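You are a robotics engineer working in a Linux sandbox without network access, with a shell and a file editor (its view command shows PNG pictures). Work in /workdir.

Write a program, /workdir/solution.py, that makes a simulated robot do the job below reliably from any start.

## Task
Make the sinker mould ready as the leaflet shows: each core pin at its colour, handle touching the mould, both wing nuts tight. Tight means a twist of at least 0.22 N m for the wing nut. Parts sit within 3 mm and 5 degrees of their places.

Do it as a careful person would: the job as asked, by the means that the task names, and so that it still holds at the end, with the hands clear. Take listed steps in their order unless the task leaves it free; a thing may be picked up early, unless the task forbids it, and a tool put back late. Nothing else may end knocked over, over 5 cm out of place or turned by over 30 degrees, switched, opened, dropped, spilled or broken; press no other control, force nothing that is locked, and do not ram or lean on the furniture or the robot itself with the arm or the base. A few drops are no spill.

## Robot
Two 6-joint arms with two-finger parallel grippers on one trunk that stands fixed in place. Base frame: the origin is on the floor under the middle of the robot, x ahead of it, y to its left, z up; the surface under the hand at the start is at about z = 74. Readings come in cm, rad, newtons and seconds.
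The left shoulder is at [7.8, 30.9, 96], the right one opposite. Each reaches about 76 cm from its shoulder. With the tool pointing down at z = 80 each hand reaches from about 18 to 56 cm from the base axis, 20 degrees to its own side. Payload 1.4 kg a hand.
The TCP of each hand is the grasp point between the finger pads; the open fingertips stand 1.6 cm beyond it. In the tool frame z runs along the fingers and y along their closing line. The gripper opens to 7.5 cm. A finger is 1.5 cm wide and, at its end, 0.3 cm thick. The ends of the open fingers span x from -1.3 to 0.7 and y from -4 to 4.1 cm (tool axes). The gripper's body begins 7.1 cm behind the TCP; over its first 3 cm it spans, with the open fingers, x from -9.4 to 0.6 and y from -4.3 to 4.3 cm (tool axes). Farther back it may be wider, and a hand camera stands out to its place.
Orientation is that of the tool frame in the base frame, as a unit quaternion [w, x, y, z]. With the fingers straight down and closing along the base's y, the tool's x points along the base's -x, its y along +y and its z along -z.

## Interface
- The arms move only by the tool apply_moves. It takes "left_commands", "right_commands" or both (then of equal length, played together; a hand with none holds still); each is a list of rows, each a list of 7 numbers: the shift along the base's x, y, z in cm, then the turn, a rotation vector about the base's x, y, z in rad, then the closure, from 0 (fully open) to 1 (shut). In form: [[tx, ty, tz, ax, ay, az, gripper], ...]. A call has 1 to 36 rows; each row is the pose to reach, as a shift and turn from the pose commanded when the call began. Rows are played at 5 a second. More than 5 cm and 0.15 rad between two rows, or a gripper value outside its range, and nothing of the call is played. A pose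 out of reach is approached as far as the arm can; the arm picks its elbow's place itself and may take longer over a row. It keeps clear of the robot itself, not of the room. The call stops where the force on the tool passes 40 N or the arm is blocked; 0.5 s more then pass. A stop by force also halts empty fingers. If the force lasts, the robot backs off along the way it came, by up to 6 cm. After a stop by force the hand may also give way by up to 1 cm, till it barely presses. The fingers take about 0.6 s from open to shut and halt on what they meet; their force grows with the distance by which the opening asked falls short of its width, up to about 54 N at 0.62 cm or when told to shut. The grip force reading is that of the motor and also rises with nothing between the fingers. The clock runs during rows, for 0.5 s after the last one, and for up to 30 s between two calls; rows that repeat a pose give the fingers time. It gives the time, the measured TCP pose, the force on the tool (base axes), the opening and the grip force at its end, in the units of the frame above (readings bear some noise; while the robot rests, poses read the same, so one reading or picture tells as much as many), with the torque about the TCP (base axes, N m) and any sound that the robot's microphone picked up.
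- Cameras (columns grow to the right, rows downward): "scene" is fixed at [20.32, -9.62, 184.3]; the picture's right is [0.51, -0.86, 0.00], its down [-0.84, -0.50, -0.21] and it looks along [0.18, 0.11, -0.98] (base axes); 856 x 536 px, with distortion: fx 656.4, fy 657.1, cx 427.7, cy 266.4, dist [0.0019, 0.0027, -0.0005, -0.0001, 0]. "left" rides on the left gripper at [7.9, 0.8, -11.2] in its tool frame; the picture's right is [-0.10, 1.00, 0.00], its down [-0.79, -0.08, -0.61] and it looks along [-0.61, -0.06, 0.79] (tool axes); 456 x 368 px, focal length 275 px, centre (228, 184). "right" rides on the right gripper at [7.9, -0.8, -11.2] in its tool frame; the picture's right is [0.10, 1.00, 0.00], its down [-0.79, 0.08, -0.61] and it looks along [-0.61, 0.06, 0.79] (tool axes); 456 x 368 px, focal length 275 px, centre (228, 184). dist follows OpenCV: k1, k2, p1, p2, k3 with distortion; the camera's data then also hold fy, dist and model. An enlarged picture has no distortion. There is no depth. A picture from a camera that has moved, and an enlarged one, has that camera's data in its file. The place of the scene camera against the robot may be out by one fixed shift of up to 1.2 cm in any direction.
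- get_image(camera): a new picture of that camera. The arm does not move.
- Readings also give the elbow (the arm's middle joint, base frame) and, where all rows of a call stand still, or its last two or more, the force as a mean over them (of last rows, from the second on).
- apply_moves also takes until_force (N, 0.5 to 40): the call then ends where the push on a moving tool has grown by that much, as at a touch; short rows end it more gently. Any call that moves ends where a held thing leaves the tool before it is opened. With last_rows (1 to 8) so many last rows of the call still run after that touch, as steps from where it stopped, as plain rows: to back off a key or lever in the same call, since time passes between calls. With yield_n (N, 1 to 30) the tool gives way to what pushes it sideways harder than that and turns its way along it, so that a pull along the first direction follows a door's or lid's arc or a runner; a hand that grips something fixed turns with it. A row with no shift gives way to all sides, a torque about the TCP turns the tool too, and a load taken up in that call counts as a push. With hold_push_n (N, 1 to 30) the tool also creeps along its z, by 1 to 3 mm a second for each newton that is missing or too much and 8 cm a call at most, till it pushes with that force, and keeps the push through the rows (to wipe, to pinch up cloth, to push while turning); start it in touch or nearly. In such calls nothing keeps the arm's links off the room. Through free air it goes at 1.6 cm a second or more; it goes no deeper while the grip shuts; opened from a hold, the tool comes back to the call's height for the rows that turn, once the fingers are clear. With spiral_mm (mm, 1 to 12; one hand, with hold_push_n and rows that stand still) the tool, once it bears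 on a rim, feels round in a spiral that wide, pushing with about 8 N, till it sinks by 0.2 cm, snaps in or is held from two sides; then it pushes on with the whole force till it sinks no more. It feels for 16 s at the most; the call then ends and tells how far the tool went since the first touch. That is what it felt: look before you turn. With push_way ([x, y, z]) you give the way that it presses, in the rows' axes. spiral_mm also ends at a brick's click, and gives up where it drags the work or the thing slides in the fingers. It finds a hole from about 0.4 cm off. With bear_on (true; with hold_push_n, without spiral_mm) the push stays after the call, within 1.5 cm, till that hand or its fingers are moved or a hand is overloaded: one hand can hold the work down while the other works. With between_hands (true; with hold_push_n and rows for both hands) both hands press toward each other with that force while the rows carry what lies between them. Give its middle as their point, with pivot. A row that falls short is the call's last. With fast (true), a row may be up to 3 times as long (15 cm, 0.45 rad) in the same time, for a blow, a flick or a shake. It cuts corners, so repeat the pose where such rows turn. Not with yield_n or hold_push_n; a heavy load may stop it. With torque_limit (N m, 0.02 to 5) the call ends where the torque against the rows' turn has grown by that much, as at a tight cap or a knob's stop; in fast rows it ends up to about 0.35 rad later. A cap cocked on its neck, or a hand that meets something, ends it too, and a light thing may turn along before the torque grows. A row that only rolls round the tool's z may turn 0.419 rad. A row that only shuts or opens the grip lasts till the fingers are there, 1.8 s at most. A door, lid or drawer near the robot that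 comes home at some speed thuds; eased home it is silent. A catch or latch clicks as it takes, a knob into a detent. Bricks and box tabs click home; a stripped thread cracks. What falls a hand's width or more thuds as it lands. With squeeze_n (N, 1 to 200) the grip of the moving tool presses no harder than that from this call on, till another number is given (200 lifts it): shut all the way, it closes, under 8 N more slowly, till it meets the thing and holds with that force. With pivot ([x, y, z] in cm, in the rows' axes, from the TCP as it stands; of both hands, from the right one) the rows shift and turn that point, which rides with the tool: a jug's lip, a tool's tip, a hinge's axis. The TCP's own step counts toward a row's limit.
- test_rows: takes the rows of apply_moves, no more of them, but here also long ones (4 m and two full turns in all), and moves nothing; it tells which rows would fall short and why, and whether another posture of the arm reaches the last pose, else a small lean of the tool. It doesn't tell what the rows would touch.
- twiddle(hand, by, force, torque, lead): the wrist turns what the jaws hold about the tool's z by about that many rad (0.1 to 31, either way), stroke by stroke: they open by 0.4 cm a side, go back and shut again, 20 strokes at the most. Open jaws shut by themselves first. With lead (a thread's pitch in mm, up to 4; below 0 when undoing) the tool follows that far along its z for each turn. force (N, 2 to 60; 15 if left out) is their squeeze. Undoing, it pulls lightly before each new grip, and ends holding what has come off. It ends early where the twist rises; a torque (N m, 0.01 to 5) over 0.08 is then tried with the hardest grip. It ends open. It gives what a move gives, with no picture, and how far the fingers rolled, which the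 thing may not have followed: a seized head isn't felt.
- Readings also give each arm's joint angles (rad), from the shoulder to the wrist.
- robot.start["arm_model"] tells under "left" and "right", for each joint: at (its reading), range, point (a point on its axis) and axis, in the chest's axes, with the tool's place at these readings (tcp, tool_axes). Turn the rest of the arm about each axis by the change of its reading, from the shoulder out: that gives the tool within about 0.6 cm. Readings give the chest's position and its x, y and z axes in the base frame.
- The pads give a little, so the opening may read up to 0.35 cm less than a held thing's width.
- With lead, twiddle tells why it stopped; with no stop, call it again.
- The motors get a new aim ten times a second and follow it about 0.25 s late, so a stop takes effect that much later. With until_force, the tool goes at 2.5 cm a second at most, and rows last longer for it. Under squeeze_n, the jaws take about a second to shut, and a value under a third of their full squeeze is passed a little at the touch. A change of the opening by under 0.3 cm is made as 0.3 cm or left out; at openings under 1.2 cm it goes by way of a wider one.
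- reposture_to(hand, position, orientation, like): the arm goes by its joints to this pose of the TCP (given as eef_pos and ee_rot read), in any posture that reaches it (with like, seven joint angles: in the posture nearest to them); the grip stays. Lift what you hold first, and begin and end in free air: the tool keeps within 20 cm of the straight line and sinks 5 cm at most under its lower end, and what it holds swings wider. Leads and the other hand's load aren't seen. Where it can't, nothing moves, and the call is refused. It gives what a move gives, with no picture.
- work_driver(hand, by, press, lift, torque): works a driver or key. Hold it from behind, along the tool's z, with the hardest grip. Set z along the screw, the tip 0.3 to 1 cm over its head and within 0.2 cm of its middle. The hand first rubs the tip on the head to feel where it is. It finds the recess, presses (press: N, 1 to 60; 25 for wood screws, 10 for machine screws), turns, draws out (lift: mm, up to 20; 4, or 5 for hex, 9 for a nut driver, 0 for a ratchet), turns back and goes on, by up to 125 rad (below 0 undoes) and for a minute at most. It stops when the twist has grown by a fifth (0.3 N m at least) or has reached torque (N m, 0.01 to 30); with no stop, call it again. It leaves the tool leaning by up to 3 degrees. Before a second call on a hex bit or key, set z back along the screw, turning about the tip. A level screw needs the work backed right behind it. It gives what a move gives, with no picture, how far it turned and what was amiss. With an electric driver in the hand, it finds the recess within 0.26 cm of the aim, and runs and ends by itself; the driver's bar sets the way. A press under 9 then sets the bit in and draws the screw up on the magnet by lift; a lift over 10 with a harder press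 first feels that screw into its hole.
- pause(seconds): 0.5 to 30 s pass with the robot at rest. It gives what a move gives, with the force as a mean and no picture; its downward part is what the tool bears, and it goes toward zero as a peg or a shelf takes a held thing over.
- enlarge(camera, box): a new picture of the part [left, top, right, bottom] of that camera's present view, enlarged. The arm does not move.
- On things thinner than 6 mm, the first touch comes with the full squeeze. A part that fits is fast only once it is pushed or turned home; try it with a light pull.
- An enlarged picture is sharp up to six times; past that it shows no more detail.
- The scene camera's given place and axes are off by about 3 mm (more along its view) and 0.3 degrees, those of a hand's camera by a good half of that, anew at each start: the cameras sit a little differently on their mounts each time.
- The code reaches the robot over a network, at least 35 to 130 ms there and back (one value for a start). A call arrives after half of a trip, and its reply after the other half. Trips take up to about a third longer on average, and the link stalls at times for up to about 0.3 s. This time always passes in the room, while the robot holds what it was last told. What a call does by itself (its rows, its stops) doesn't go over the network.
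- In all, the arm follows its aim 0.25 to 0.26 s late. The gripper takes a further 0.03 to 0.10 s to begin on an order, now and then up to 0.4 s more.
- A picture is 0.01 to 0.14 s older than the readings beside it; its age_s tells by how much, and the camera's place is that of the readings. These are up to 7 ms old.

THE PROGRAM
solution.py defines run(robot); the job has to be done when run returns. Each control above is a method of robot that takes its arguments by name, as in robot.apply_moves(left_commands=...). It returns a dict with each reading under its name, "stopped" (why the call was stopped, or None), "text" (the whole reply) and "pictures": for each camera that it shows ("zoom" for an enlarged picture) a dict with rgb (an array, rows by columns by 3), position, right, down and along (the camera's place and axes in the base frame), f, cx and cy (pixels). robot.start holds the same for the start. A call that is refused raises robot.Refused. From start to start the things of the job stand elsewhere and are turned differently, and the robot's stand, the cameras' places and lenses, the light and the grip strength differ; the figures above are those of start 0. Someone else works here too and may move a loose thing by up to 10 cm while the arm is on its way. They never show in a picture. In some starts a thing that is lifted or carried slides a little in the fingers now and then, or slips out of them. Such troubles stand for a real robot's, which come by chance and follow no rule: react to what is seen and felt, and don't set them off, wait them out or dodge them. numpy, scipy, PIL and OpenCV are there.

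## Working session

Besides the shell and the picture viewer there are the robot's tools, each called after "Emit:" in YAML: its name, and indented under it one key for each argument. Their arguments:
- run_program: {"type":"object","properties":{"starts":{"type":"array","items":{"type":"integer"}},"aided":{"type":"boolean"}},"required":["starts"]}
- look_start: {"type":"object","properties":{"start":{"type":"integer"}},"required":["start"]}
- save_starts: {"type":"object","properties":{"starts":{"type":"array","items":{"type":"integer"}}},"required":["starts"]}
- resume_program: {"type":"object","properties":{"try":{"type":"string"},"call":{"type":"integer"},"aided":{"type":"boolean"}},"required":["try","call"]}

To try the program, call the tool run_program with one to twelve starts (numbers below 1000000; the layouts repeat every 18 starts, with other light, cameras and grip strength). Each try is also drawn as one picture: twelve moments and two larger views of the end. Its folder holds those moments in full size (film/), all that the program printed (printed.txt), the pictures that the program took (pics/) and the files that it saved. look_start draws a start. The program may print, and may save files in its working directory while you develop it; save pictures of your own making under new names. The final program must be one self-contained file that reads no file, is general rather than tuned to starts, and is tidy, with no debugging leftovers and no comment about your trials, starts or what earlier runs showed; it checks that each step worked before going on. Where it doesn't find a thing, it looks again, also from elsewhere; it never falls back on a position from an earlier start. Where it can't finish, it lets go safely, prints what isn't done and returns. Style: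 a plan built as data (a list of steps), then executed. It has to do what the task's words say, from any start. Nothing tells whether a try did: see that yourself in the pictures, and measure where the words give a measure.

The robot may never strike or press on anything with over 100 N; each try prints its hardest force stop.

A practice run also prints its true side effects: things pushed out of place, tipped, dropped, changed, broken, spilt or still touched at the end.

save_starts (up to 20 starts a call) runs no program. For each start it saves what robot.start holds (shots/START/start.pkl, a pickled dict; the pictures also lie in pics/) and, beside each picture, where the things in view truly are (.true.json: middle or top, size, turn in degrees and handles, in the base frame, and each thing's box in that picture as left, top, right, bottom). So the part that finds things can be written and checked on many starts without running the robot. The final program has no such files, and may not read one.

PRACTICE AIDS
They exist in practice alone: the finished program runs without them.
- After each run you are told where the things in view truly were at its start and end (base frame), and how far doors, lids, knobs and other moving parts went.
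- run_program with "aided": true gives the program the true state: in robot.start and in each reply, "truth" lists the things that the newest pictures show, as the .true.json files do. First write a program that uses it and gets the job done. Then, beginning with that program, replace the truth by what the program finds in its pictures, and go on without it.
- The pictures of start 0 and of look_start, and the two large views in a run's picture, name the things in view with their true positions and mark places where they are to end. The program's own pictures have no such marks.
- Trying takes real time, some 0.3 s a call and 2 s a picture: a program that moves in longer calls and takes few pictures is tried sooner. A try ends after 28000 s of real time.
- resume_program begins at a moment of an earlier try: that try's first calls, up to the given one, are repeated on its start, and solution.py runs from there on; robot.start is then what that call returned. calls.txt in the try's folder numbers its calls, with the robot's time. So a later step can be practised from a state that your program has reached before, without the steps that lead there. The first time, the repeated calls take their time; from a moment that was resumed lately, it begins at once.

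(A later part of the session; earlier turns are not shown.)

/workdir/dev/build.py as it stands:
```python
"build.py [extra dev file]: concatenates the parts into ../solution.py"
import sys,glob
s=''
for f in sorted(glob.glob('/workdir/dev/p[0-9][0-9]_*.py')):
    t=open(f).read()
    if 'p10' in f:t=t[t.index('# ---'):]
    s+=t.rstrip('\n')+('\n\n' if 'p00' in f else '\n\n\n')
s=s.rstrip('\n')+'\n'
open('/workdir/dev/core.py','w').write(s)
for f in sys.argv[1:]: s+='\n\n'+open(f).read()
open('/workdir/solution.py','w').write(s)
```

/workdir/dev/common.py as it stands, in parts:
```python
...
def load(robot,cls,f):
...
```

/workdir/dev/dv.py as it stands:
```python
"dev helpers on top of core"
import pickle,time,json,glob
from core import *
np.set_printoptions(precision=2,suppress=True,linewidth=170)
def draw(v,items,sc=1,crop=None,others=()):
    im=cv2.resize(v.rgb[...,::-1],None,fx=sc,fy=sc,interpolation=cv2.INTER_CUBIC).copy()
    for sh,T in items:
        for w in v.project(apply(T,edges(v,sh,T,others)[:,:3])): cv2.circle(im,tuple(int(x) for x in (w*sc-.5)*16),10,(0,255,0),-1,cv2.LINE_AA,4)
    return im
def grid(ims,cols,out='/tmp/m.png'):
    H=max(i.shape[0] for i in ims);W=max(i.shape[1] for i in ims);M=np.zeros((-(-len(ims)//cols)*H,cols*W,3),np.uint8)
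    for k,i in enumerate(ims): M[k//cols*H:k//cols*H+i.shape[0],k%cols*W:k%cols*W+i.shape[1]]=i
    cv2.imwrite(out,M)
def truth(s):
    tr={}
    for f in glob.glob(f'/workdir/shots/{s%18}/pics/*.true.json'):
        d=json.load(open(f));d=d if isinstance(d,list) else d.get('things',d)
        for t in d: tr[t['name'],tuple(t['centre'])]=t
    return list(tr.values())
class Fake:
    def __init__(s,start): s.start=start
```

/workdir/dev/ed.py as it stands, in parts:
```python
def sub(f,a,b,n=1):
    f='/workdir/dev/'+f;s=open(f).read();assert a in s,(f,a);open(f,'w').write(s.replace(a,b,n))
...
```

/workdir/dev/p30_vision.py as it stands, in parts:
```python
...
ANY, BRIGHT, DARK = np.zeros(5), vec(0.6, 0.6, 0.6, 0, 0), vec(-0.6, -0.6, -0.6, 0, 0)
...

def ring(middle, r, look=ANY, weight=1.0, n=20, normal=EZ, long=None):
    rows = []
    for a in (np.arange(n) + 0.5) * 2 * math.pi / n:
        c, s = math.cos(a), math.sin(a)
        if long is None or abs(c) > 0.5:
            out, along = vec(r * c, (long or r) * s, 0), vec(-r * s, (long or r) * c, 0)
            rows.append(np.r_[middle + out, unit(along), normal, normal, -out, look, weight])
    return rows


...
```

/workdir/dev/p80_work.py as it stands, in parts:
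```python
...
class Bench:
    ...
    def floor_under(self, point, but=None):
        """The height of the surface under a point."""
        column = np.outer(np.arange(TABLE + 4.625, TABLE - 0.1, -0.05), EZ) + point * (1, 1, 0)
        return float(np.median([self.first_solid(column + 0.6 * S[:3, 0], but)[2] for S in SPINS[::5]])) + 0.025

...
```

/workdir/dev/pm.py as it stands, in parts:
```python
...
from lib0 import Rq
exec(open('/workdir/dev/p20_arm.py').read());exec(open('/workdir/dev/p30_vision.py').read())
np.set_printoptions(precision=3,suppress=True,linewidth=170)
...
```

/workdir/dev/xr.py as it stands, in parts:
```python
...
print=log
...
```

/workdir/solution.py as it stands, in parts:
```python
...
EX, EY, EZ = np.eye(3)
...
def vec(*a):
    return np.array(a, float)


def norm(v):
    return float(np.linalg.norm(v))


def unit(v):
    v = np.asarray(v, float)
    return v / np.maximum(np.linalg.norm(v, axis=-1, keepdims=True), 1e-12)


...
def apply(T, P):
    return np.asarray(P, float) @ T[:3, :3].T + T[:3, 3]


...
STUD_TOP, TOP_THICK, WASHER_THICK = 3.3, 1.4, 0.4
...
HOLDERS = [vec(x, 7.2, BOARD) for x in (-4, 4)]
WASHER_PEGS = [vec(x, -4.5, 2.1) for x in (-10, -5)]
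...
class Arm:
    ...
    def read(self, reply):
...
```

```bash
cd /workdir/dev; sed -n '1376,1425p' ../runs/042_start26/calls.txt | cut -c1-200; cat t24.py; cat pc.py; cat ck.py; cat t33.py; cat rp.py
```

```text
1376 1911.8 s enlarge
1377 1915.0 s apply_moves
1378 1915.1 s get_image
1379 1917.5 s apply_moves
1380 1918.9 s apply_moves
1381 1920.3 s apply_moves
1382 1921.7 s apply_moves
1383 1923.1 s apply_moves
1384 1924.5 s apply_moves
1385 1925.9 s apply_moves
1386 1927.3 s apply_moves
1387 1928.7 s apply_moves
1388 1930.0 s apply_moves
1389 1931.0 s apply_moves
1390 1932.6 s apply_moves
1391 1935.2 s apply_moves
1392 1936.0 s reposture_to
1393 1939.0 s apply_moves
1394 1939.1 s get_image
1395 1944.7 s apply_moves
1396 1948.7 s apply_moves
1397 1948.8 s get_image
1398 1951.3 s apply_moves
1399 1952.5 s apply_moves
1400 1953.9 s apply_moves
1401 1955.3 s apply_moves
1402 1956.7 s apply_moves
1403 1958.1 s apply_moves
1404 1959.4 s apply_moves
1405 1960.9 s apply_moves
1406 1962.2 s apply_moves
1407 1963.6 s apply_moves
1408 1965.0 s apply_moves
1409 1966.4 s apply_moves
1410 1967.5 s apply_moves
1411 1969.1 s apply_moves
1412 1971.7 s apply_moves
1413 1972.5 s reposture_to
1414 1975.5 s apply_moves
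1415 1975.5 s get_image
1416 1980.7 s apply_moves
1417 1985.3 s apply_moves
1418 1985.4 s get_image
1419 1988.2 s apply_moves
1420 1989.4 s apply_moves
1421 1990.6 s apply_moves
1422 1992.0 s apply_moves
1423 1993.4 s apply_moves
1424 1994.8 s apply_moves
1425 1996.1 s apply_moves
from dv import *
import sys,glob
R=pickle.load(open(glob.glob(f'/workdir/runs/{sys.argv[1]}')[0]+'/rec.pkl','rb'))
for i in range(int(sys.argv[2]),int(sys.argv[3])+1):
    n,k,r=R[i-1]
    if n not in('apply_moves','reposture_to'):continue
    h='right' if 'right_commands' in k or k.get('hand')=='right' else 'left';j=np.degrees(r[h+'_joint angles']);rows=k.get(h+'_commands',[[0]*6])
    print(i,n[:5],h[0],len(rows),np.round(rows[-1][:6],2),r[h+'_eef_pos'],(j[[0,1,3,4,5,6]]-[0,0,90,90,90,0]).round(0),r['stopped'] and r['stopped'][:40])
"pc.py run cols call... : montage of the pictures taken at (or just before) these calls"
import glob,cv2,sys,os
from dv import grid
d=sorted(glob.glob(f"/workdir/runs/{sys.argv[1]}*"))[0];calls=open(d+'/calls.txt').read().split('\n')
P=sorted((f for f in glob.glob(d+'/pics/*.png') if '/000_' not in f),key=lambda f:int(os.path.basename(f).split('_')[0]))
idx=[i+1 for i,l in enumerate(calls) if 'get_image' in l or 'enlarge' in l][-len(P):];ims=[]
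for c in sys.argv[3:]:
    if c[0]=='o':im=cv2.imread(sorted(f for f in glob.glob(d+'/ov/*.jpg') if int(os.path.basename(f)[:4])<=int(c[1:]))[-1])[:,-456:].copy()
    else:
        k=max(i for i,x in enumerate(idx) if x<=int(c));im=cv2.imread(P[k]);cv2.putText(im,str(idx[k]),(3,15),0,.5,(0,255,255),1)
    ims.append(im)
grid(ims,int(sys.argv[2]))
"ck.get(run,call) -> Job from a checkpoint, with the current core.py"
import glob,pickle,os,tempfile,__main__
os.chdir(tempfile.mkdtemp())
exec(open('/workdir/dev/core.py').read(),__main__.__dict__);exec(open('/workdir/dev/common.py').read(),__main__.__dict__)
class Fake:
    start=None
    class Refused(Exception):pass
def get(run,call):return __main__.load(Fake(),__main__.Job,glob.glob(f'/workdir/runs/{run}*')[0]+f'/ck{call}.pkl')
import rp,sys
R=rp.Replay(sys.argv[1]);t=open('/workdir/solution.py').read()
t=t.replace("            if likely and score * math.sqrt(count) > best and","            SC.append((round(score*math.sqrt(count),1),name,round(score,2),count,round(deg(tilt_of(seen.T))),self.has_room(shape,seen.T)))\n            if likely and score * math.sqrt(count) > best and").replace("        if found is None:\n","        builtins.print(STATE['calls'],sorted(SC)[::-1][:2],[max([s for s in SC if s[1]==n]) for n in names]);SC.clear()\n        if found is None:\n")
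t=t.replace("    return name if shown.mean()","    PA.append((name,round(float(TINTS[name]@colour/colour.mean()),2),round(float(sorted(v@colour for v in TINTS.values())[1]/(TINTS[name]@colour)),2)))\n    return name if shown.mean()")
open('/tmp/s.py','w').write('SC=[];PA=[]\n'+t)
ns=R.code('/tmp/s.py')
R.go(ns,0,int(sys.argv[2]))
print(''.join(l for l in open('log.txt') if 'recog' in l or 'X ' in l or 'Error' in l));print(ns['PA'])
"replay: R=Replay(run); ns=R.code() (that run's code); R.go(ns,from_call,to_call). Pictures and replies are the recorded ones."
import glob,os,json,pickle,cv2,numpy as np,tempfile
class End(BaseException):pass
def pic(f):
    d=json.load(open(f[:-4]+'.json'));d['rgb']=cv2.imread(f)[...,::-1].copy();return d
class Replay:
    class Refused(Exception):pass
    def __init__(s,run):
        s.d=glob.glob(f'/workdir/runs/{run}*')[0];s.rec=pickle.load(open(s.d+'/rec.pkl','rb'))
        P=sorted((f for f in glob.glob(s.d+'/pics/*.png') if '/000_' not in f),key=lambda f:int(os.path.basename(f).split('_')[0]))
        s.files=dict(zip([i for i,r in enumerate(s.rec) if r[0] in('get_image','enlarge')],P));s.i=0;s.end=len(s.rec)
        for n in('apply_moves','get_image','enlarge','reposture_to','pause','twiddle'):setattr(s,n,lambda n=n,**k:s.call(n,k))
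    def call(s,n,k):
        if s.i>=s.end or s.rec[s.i][0]!=n:print('replay ends at',s.i,n);raise End
        r=dict(s.rec[s.i][2],text='')
        if s.i in s.files:r['pictures']={k['camera'] if n=='get_image' else 'zoom':pic(s.files[s.i])}
        s.i+=1;return r
    def code(s,f=None):
        os.chdir(tempfile.mkdtemp());ns={'__name__':'__main__'}
        t=open(f or s.d+'/solution.py').read();exec(t,ns);return ns
    def go(s,ns,a=0,b=None):
        s.i=a;s.end=b or len(s.rec);n=int(s.d.split('start')[1]);f=s.d+'/start.pkl'
        s.start=pickle.load(open(f if os.path.exists(f) else f'/workdir/shots/{n}/start.pkl','rb'))
        if a:s.start=dict(s.start,time_s=1.);open('/workdir/dev/resume.txt','w').write(f'{os.path.basename(s.d)}/ck{a}.pkl')
        if s.rec[0][2].get('truth'):s.start['truth']=s.rec[max(a-1,0)][2]['truth']
        import __main__;__main__.__dict__.update({k:v for k,v in ns.items() if isinstance(v,type)})
        try:ns['run'](s)
        except End:pass
```

```bash
cd /workdir/dev; ./r pc.py 042_start30 4 93 96 191 192 204 205 211 212; cp /tmp/m.png /tmp/m1.png; ./r t24.py 042_start26 1395 1414; sed -n 92,98p ../runs/042_start30/log.txt | cut -c1-200; sed -n 145,200p ../runs/042_start30/log.txt | cut -c1-200
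```

```text
1395 apply r 20 [-14.23 -47.19   3.27  -0.02   0.28  -1.2 ] [26.9, -47.96, 97.11] [-40.   6.   9. -20.  -1. -11.] None
1396 apply l 17 [ 16.26 -32.03 -15.42   0.08  -0.53  -0.77] [42.78, 15.61, 81.35] [ 22.  21.  35. -89.   2.   4.] None
1398 apply l 9 [-0.05  0.12 -4.33  0.    0.    0.  ] [42.58, 15.96, 76.96] [ 21.  28.  38. -98.   2.   4.] None
1399 apply l 3 [ 0.03  0.1  -0.17  0.    0.    0.  ] [42.98, 15.93, 77.14] [ 21.  28.  38. -99.   3.   4.] None
1400 apply l 4 [ 1.17 -0.1  -0.6  -0.    0.02 -0.03] [43.25, 16.0, 76.84] [ 21.  29.  35. -96.   1.   3.] None
1401 apply l 4 [ 2.86 -0.64  1.49 -0.01 -0.11  0.04] [43.36, 15.98, 76.89] [ 21.  29.  35. -96.   1.   3.] None
1402 apply l 4 [ 2.52 -0.04  1.77 -0.01 -0.1   0.  ] [43.49, 16.0, 76.92] [ 21.  29.  35. -96.   2.   3.] None
1403 apply l 4 [ 2.23 -0.25  1.87 -0.02 -0.09  0.02] [43.58, 16.0, 76.96] [ 21.  29.  35. -96.   2.   3.] None
1404 apply l 4 [ 2.14 -0.03  2.06 -0.01 -0.09  0.01] [43.69, 16.03, 77.0] [ 21.  29.  35. -96.   2.   3.] None
1405 apply l 4 [ 1.92 -0.13  2.2  -0.02 -0.09  0.02] [46.25, 16.08, 77.44] [  20.   31.   33. -100.    3.    3.] None
1406 apply l 4 [-0.34  0.14 -3.08  0.02  0.14 -0.05] [47.99, 15.16, 77.74] [ 19.  33.  27. -97.  -0.   2.] None
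1407 apply l 4 [ 0.78  0.79 -1.15  0.04  0.05  0.02] [48.0, 15.19, 77.77] [ 19.  35.  22. -89.  -0.   2.] None
1408 apply l 4 [ 2.69 -0.25  2.83 -0.03 -0.13  0.02] [48.13, 15.17, 77.8] [ 19.  35.  22. -89.  -0.   2.] None
1409 apply l 4 [ 1.85  0.    2.28 -0.02 -0.09  0.02] [50.96, 15.58, 78.14] [ 18.  37.  21. -95.   1.   1.] None
1410 apply l 4 [-0.63 -0.46 -3.62  0.01  0.16 -0.06] [50.54, 15.6, 77.54] [ 18.  37.  20. -93.   1.   1.] stopped in row 3 (left hand): the force 
1411 apply l 5 [-0.97 -0.25  0.04 -0.   -0.    0.  ] [49.78, 15.22, 77.27] [ 19.  37.  22. -95.   2.   2.] None
1412 apply l 10 [ 0.2  -0.04  4.65  0.   -0.01  0.  ] [50.33, 15.14, 82.17] [ 19.  30.  19. -87.   2.   2.] None
1413 repos l 1 [0 0 0 0 0 0] [50.31, 15.09, 82.15] [ 19.  30.  19. -87.   2.   2.] None
1414 apply l 12 [-5.66 -7.16 11.33  0.11  0.3  -0.23] [44.72, 7.96, 93.44] [ 29.  31. -15. -35.  -1.  -0.] None
[93 153s]   fix mould left q 0.96 n 511 [0.11 0.04 0.1 ] [-0.01 -0.13  0.04]
[93 153s]   fix pin board left q 0.98 n 273 [ 0.01  0.   -0.01] [-0.01  0.02  0.02]
[93 153s]   fix clamp board left q 0.70 n 63 [-0.12 -0.04  0.04] [-0.08 -0.02 -0.04]
[95 155s]   fix mould left q 0.99 n 232 [-0.08 -0.08 -0.  ] [-0.03  0.03 -0.1 ]
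[98 158s]   fix mould left q 0.97 n 301 [-0.21 -0.26  0.08] [-0.12  0.11 -0.33]
[99 182s] recognise [66.43 -6.99 73.95] -> ('dowel', array([64.76, -5.61, 75.39]), 0, 21) cpu 6.4
[102 185s]   fix clamp board right q 0.97 n 96 [-0.09 -0.39 -0.01] [-0.23  0.1  -0.35]
[189 259s] CHECKPOINT before left dowel in its hole
[189 260s] < plan_route dowel [63.1 35.6 77.2] tilt 0 yaw -87 left cost 1.6 lean 30 w 1.0 open 3.4 rel 2.4 goal lean 0 goal lean 30 stop None 
[189 260s] > pick 
[191 262s]   fix pin board left q 0.98 n 164 [-0.13 -0.19 -0.18] [ 0.06  0.31 -0.18]
[192 262s]   sight q 0.40 n 43 [ 0.3   0.17 -0.2 ] [-0.4  0.7  0.2] sd [0.11 0.01 0.09]
[192 262s]   sight q 0.31 n 33 [0.2  0.16 0.03] [-0.6 -0.3  0.4] sd [0.29 0.01 0.24]
[194 264s]   fix pin board left q 0.92 n 232 [-0.06  0.14 -0.07] [0.07 0.18 0.1 ]
[197 266s]   fix pin board left q 0.94 n 272 [-0.09  0.02 -0.12] [ 0.05  0.18 -0.01]
[198 268s] recognise [63.17 35.54 77.21] -> ('dowel', array([63.95, 35.78, 76.61]), 1, 4) cpu 2.5
[198 268s] < refind None 
[198 268s] X pick Trouble('the dowel is not where it was')
[198 268s] left dowel in its hole: the dowel is not where it was
[202 270s] < recover None 
[202 270s] CHECKPOINT before left dowel in its hole
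[202 272s] < plan_route dowel [64.  35.8 76.6] tilt 1 yaw 4 left cost 1.8 lean 30 w 1.0 open 3.4 rel 2.4 goal lean 0 goal lean 31 stop None 
[202 272s] > pick 
[204 274s]   fix pin board left q 0.97 n 155 [-0.08  0.18 -0.05] [0.16 0.11 0.07]
[205 274s]   sight q 0.68 n 67 [ 0. -0.  0.] [ 0.2 -0.1  2.9] sd [0.07 0.01 0.06]
[205 275s]   sight q 0.96 n 92 [ 0.07 -0.   -0.05] [ 0.1 -0.3  0.4] sd [0.28 0.01 0.24]
[211 277s]   fix pin board left q 0.95 n 208 [-0.04  0.18 -0.05] [0.2  0.07 0.05]
[212 278s]   sight q 0.28 n 32 [ 0.01 -0.05  0.02] [-0.1 -0.1 -1.1] sd [0.13 0.01 0.09]
[212 278s]   sight q 0.32 n 34 [ 0.04 -0.05 -0.08] [-0.3 -0.1 -0.1] sd [0.3  0.01 0.21]
[214 279s]   fix pin board left q 0.94 n 236 [ 0.01  0.08 -0.02] [-0.01  0.04  0.11]
[217 280s]   fix pin board left q 0.93 n 270 [-0.05 -0.08 -0.07] [-0.04  0.12 -0.05]
[218 283s] recognise [63.22 35.78 77.23] -> ('dowel', array([63.92, 35.79, 76.62]), 0, 4) cpu 2.5
[218 283s] < refind None 
[218 283s] X pick Trouble('the dowel is not where it was')
[218 283s] left dowel in its hole: the dowel is not where it was
[222 286s] < recover None 
[224 287s]   fix mould left q 0.95 n 560 [ 0.03 -0.19  0.12] [-0.17 -0.13 -0.17]
[224 287s]   fix pin board left none 23
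[224 287s]   fix clamp board left q 0.95 n 105 [-0.11 -0.08  0.07] [-0.09 -0.01 -0.18]
[224 287s]   fix mould left q 0.95 n 561 [-0.   -0.    0.01] [-0.01 -0.   -0.01]
[226 289s]   fix pin board left q 0.99 n 403 [-0.08 -0.37 -0.08] [-0.3   0.14 -0.1 ]
[226 289s]   fix mould left none 11
[226 289s]   fix clamp board left none 0
[226 289s]   fix pin board left q 0.99 n 421 [-0.01 -0.03 -0.  ] [-0.05  0.01  0.1 ]
[229 291s]   fix clamp board right q 1.00 n 139 [-0.04 -0.3  -0.03] [-0.24  0.05 -0.05]
[229 291s]   fix mould right none 11
[229 291s]   fix pin board right none 0
[229 291s]   fix clamp board right q 1.00 n 139 [ 0.   -0.01 -0.01] [-0.02  0.01  0.05]
[229 291s] < check_fixtures [46.07 -0.17] -90.9 [([44.6, -0.1, 77.1], -91.0)] 
[229 291s] CHECKPOINT before left dowel in its hole
[229 293s] < plan_route dowel [63.9 35.8 76.6] tilt 0 yaw 4 left cost 1.8 lean 30 w 1.0 open 3.4 rel 2.4 goal lean 0 goal lean 30 stop None 
[229 293s] > pick 
[232 296s]   fix pin board left q 0.96 n 154 [-0.06  0.49 -0.04] [0.24 0.15 0.39]
[233 296s]   sight q 0.78 n 76 [ 0. -0.  0.] [ 0.1 -0.1 -1. ] sd [0.08 0.01 0.07]
[236 297s]   fix pin board left q 0.94 n 197 [ 0.02 -0.22  0.01] [-0.23 -0.07 -0.07]
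[237 298s]   sight q 0.74 n 72 [-0.   -0.03  0.  ] [-0.   0.   1.1] sd [0.09 0.   0.06]
[237 298s]   sight q 0.92 n 89 [ 0.06 -0.03 -0.05] [ 0. -0.  1.] sd [0.28 0.01 0.21]
[239 299s]   fix pin board left q 0.94 n 200 [-0.01  0.   -0.01] [ 0.06 -0.03 -0.04]
[240 299s]   sight q 0.90 n 87 [ 0.02  0.02 -0.  ] [ 0.1 -0.2  1.1] sd [0.23 0.01 0.14]
[247 303s]   fix pin board left q 0.97 n 212 [ 0.08 -0.    0.04] [-0.06 -0.1   0.07]
[248 303s]   sight q 0.91 n 77 [ 0.03 -0.01  0.02] [-0.1  0.4 -0.3] sd [0.04 0.01 0.07]
[248 303s]   sight q 0.90 n 76 [ 0.02 -0.01  0.03] [-0.6  0.4 -0.9] sd [0.13 0.01 0.23]
[248 303s] < pick w 0.84 held [ 0.57 -0.01  1.93] vs plan [ 0.04 -0.01  0.11 -0.   -0.   -0.  ] 
```

View /tmp/m1.png

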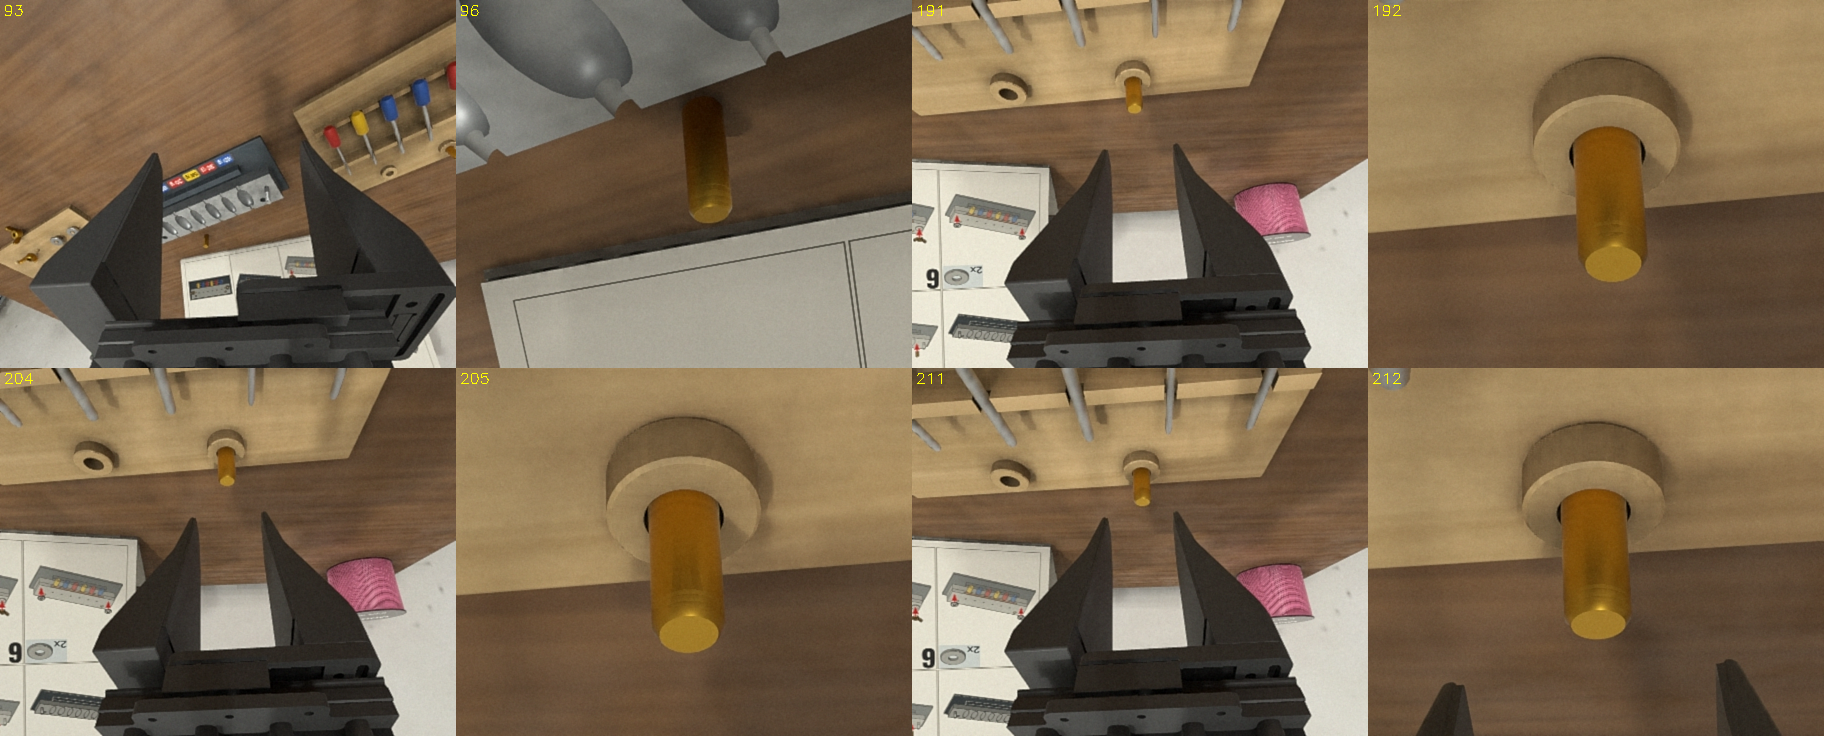

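```bash
cd /workdir/dev; cat ed.py; python - <<'E'
import json,glob
for n in (0,1,2):
    for t in json.load(open(glob.glob(f'/workdir/shots/{n}/pics/*scene.true.json')[0]))if 1 else []:
        print(n,t if isinstance(t,str) else {k:t[k] for k in t if k in('name','centre','top','size','yaw')}) if isinstance(t,str) or any(w in t['name'] for w in('nut','washer','dowel')) else 0
E
```

```text
def sub(f,a,b,n=1):
    f='/workdir/dev/'+f;s=open(f).read();assert a in s,(f,a);open(f,'w').write(s.replace(a,b,n))
def cut(f,a,b,new):
    "replace from a up to (not including) b"
    f='/workdir/dev/'+f;s=open(f).read();i=s.index(a);j=s.index(b,i+1) if b else len(s);open(f,'w').write(s[:i]+new+s[j:])
0 time_s
0 things
1 time_s
1 things
2 time_s
2 things
```

```bash
cd /workdir/dev; python - <<'E'
import json,glob
for n in (0,1):
    for t in json.load(open(glob.glob(f'/workdir/shots/{n}/pics/*scene.true.json')[0]))['things']:
        if any(w in t['name'] for w in('nut','washer','dowel')):print(n,{k:t[k] for k in t if k in('name','centre','top','size','yaw')})
E
cat > e.py <<'E'
from ed import *
sub('p80_work.py','''        """The height of the surface under a point."""
''','''        """The height of the surface that bears a part at a point."""
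        for board, nests in ((self.pin_board, HOLDERS), (self.clamp_board, np.subtract(WASHER_PEGS, WASHER_THICK / 2 * EZ))):
            for nest in apply(board.T, nests):
                if board.found and norm((nest - point)[:2]) < 0.7:
                    return nest[2]
''')
sub('p30_vision.py','''def ring(middle, r, look=ANY, weight=1.0, n=20, normal=EZ, long=None):
    rows = []
    for a in (np.arange(n) + 0.5) * 2 * math.pi / n:
        c, s = math.cos(a), math.sin(a)
        if long is None or abs(c) > 0.5:
            out, along = vec(r * c, (long or r) * s, 0), vec(-r * s, (long or r) * c, 0)
            rows.append(np.r_[middle + out, unit(along), normal, normal, -out, look, weight])
    return rows
''','''def ring(middle, r, look=ANY, weight=1.0, n=20, normal=EZ):
    """Edge samples round a level circle."""
    outs = [vec(math.cos(a), math.sin(a), 0) for a in (np.arange(n) + 0.5) * 2 * math.pi / n]
    return [np.r_[middle + r * out, np.cross(EZ, out), normal, normal, -r * out, look, weight] for out in outs]
''')
E
python e.py; grep -n "long=" p*.py; python build.py; python -m pyflakes ../solution.py; python - <<'E'
import re,collections
s=open('/workdir/solution.py').read()
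names=re.findall(r'^\s*(?:def|class) (\w+)',s,re.M)+[n for l in re.findall(r'^([A-Z_, ]+) = ',s,re.M) for n in l.split(', ')]
print([n for n in names if len(re.findall(r'\b'+n+r'\b',s))<2])
print(max(len(l) for l in s.split('\n')),len(s.split('\n')), sum(len(l)>140 for l in s.split('\n')))
E
```

```text
0 {'name': 'brass dowel', 'centre': [56.5, 29.9, 76.6], 'size': [1.0, 1.0, 2.8], 'yaw': 90.0}
0 {'name': 'brass dowel', 'centre': [41.0, 37.7, 76.6], 'size': [1.0, 1.0, 2.8], 'yaw': 139.0}
0 {'name': 'thick washer', 'centre': [44.4, -25.3, 76.1], 'size': [2.3, 2.3, 0.4], 'yaw': 82.0}
0 {'name': 'thick washer', 'centre': [43.7, -30.3, 76.1], 'size': [2.3, 2.3, 0.4], 'yaw': 82.0}
0 {'name': 'wing nut', 'centre': [37.1, -37.2, 74.8], 'size': [4.1, 1.7, 1.9], 'yaw': 77.0}
0 {'name': 'wing nut', 'centre': [43.2, -47.1, 76.2], 'size': [4.1, 1.7, 1.9], 'yaw': 52.0}
1 {'name': 'brass dowel', 'centre': [59.0, 39.6, 76.6], 'size': [1.0, 1.0, 2.8], 'yaw': 96.0}
1 {'name': 'brass dowel', 'centre': [45.7, 52.2, 75.4], 'size': [1.0, 1.0, 2.8], 'yaw': 143.0}
1 {'name': 'thick washer', 'centre': [50.3, -14.9, 76.1], 'size': [2.3, 2.3, 0.4], 'yaw': 85.0}
1 {'name': 'thick washer', 'centre': [49.8, -19.8, 76.1], 'size': [2.3, 2.3, 0.4], 'yaw': 85.0}
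1 {'name': 'wing nut', 'centre': [36.2, -24.3, 75.0], 'size': [4.1, 1.7, 1.9], 'yaw': -13.0}
1 {'name': 'wing nut', 'centre': [46.3, -40.6, 74.8], 'size': [4.1, 1.7, 1.9], 'yaw': -8.0}
p50_cell.py:253:    def settle(self, T, point=(0, 0, 0), across=0.1, along=0.2, turn=1.5, way=EZ, tries=8):
['    T', '        R', '    R', '    W', '    Q', '    Q', '    R', '        X', '        M', '        M', '        M', '    E', '    E', '        E', '    P', '    X', '    T', '            E', '            J', '            K', '            N', '            N', '    S', '    E', '    E', '            T', '        P', '    A', '        U', '        T', '        J', '            A', '        A', '        T', '            J', '                K', '        X', '        A', '        T', '        A', '        T', '        E', '        J', '        T', '        P', '    R', '    R', '    P', '        T', '                T', '        R', '        T', '            R', '            T', '            T', '            T', '            S', '            T', '            T']
148 2576 9
python3.13: No module named pyflakes
```

```bash
cd /workdir/dev; python build.py xr.py; cat S
```

```text
#!/usr/bin/env python
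"S run: one line a step, with the troubles"
import sys,glob,re
for d in sorted(glob.glob(f'/workdir/runs/{sys.argv[1]}*')):
    out=[];last=None;cnt={}
    def flush():
        if cnt:out.append('('+','.join(f'{k}{v}' for k,v in cnt.items())+')');cnt.clear()
    for l in open(d+'/log.txt'):
        m=re.match(r'\[(\d+) (\d+)s\] (.*)',l)
        if not m:
            if 'Error' in l:out.append('\n  '+l.strip())
            continue
        n,t,x=m.groups()
        x=re.sub(r'stops so far: \d+, the hardest at \d+ N( / )?','',x)
        if re.match(r'  ! \w+ *$',x):continue
        if 'out of reach' in x:cnt['oor']=cnt.get('oor',0)+1;continue
        if x.startswith('CHECKPOINT'):
            flush();w=x.split()[2:];out.append(f"{n}:{w[-1] if 'groove' in x else w[0][0]+w[1][0]+('T' if 'tight' in x else '')}")
        elif x.startswith('< '):
            k=x.split()[1]
            if k in('touched','set_down','press','regrip','take_hold','drag','check_fixtures','put_aside'):cnt[k[:5]]=cnt.get(k[:5],0)+1
        elif x.startswith('recognise'):cnt['rec']=cnt.get('rec',0)+1
        elif x.startswith('SURPRISE'):cnt['SURP']=cnt.get('SURP',0)+1
        elif x.startswith('  !'):
            if 'torque' in x:cnt['tq']=cnt.get('tq',0)+1
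            else:flush();out.append(f'\n  {n} {x[4:110]}\n  ')
        elif not x.startswith(('  ','>','X ')):flush();out.append(f'\n  {n} {x[:140]}\n  ')
    flush();print('==',d.split('/')[-1],f'{n} calls {t}s\n  '+re.sub(r'\n\s*\n','\n',' '.join(out)).rstrip()[:2200])
```

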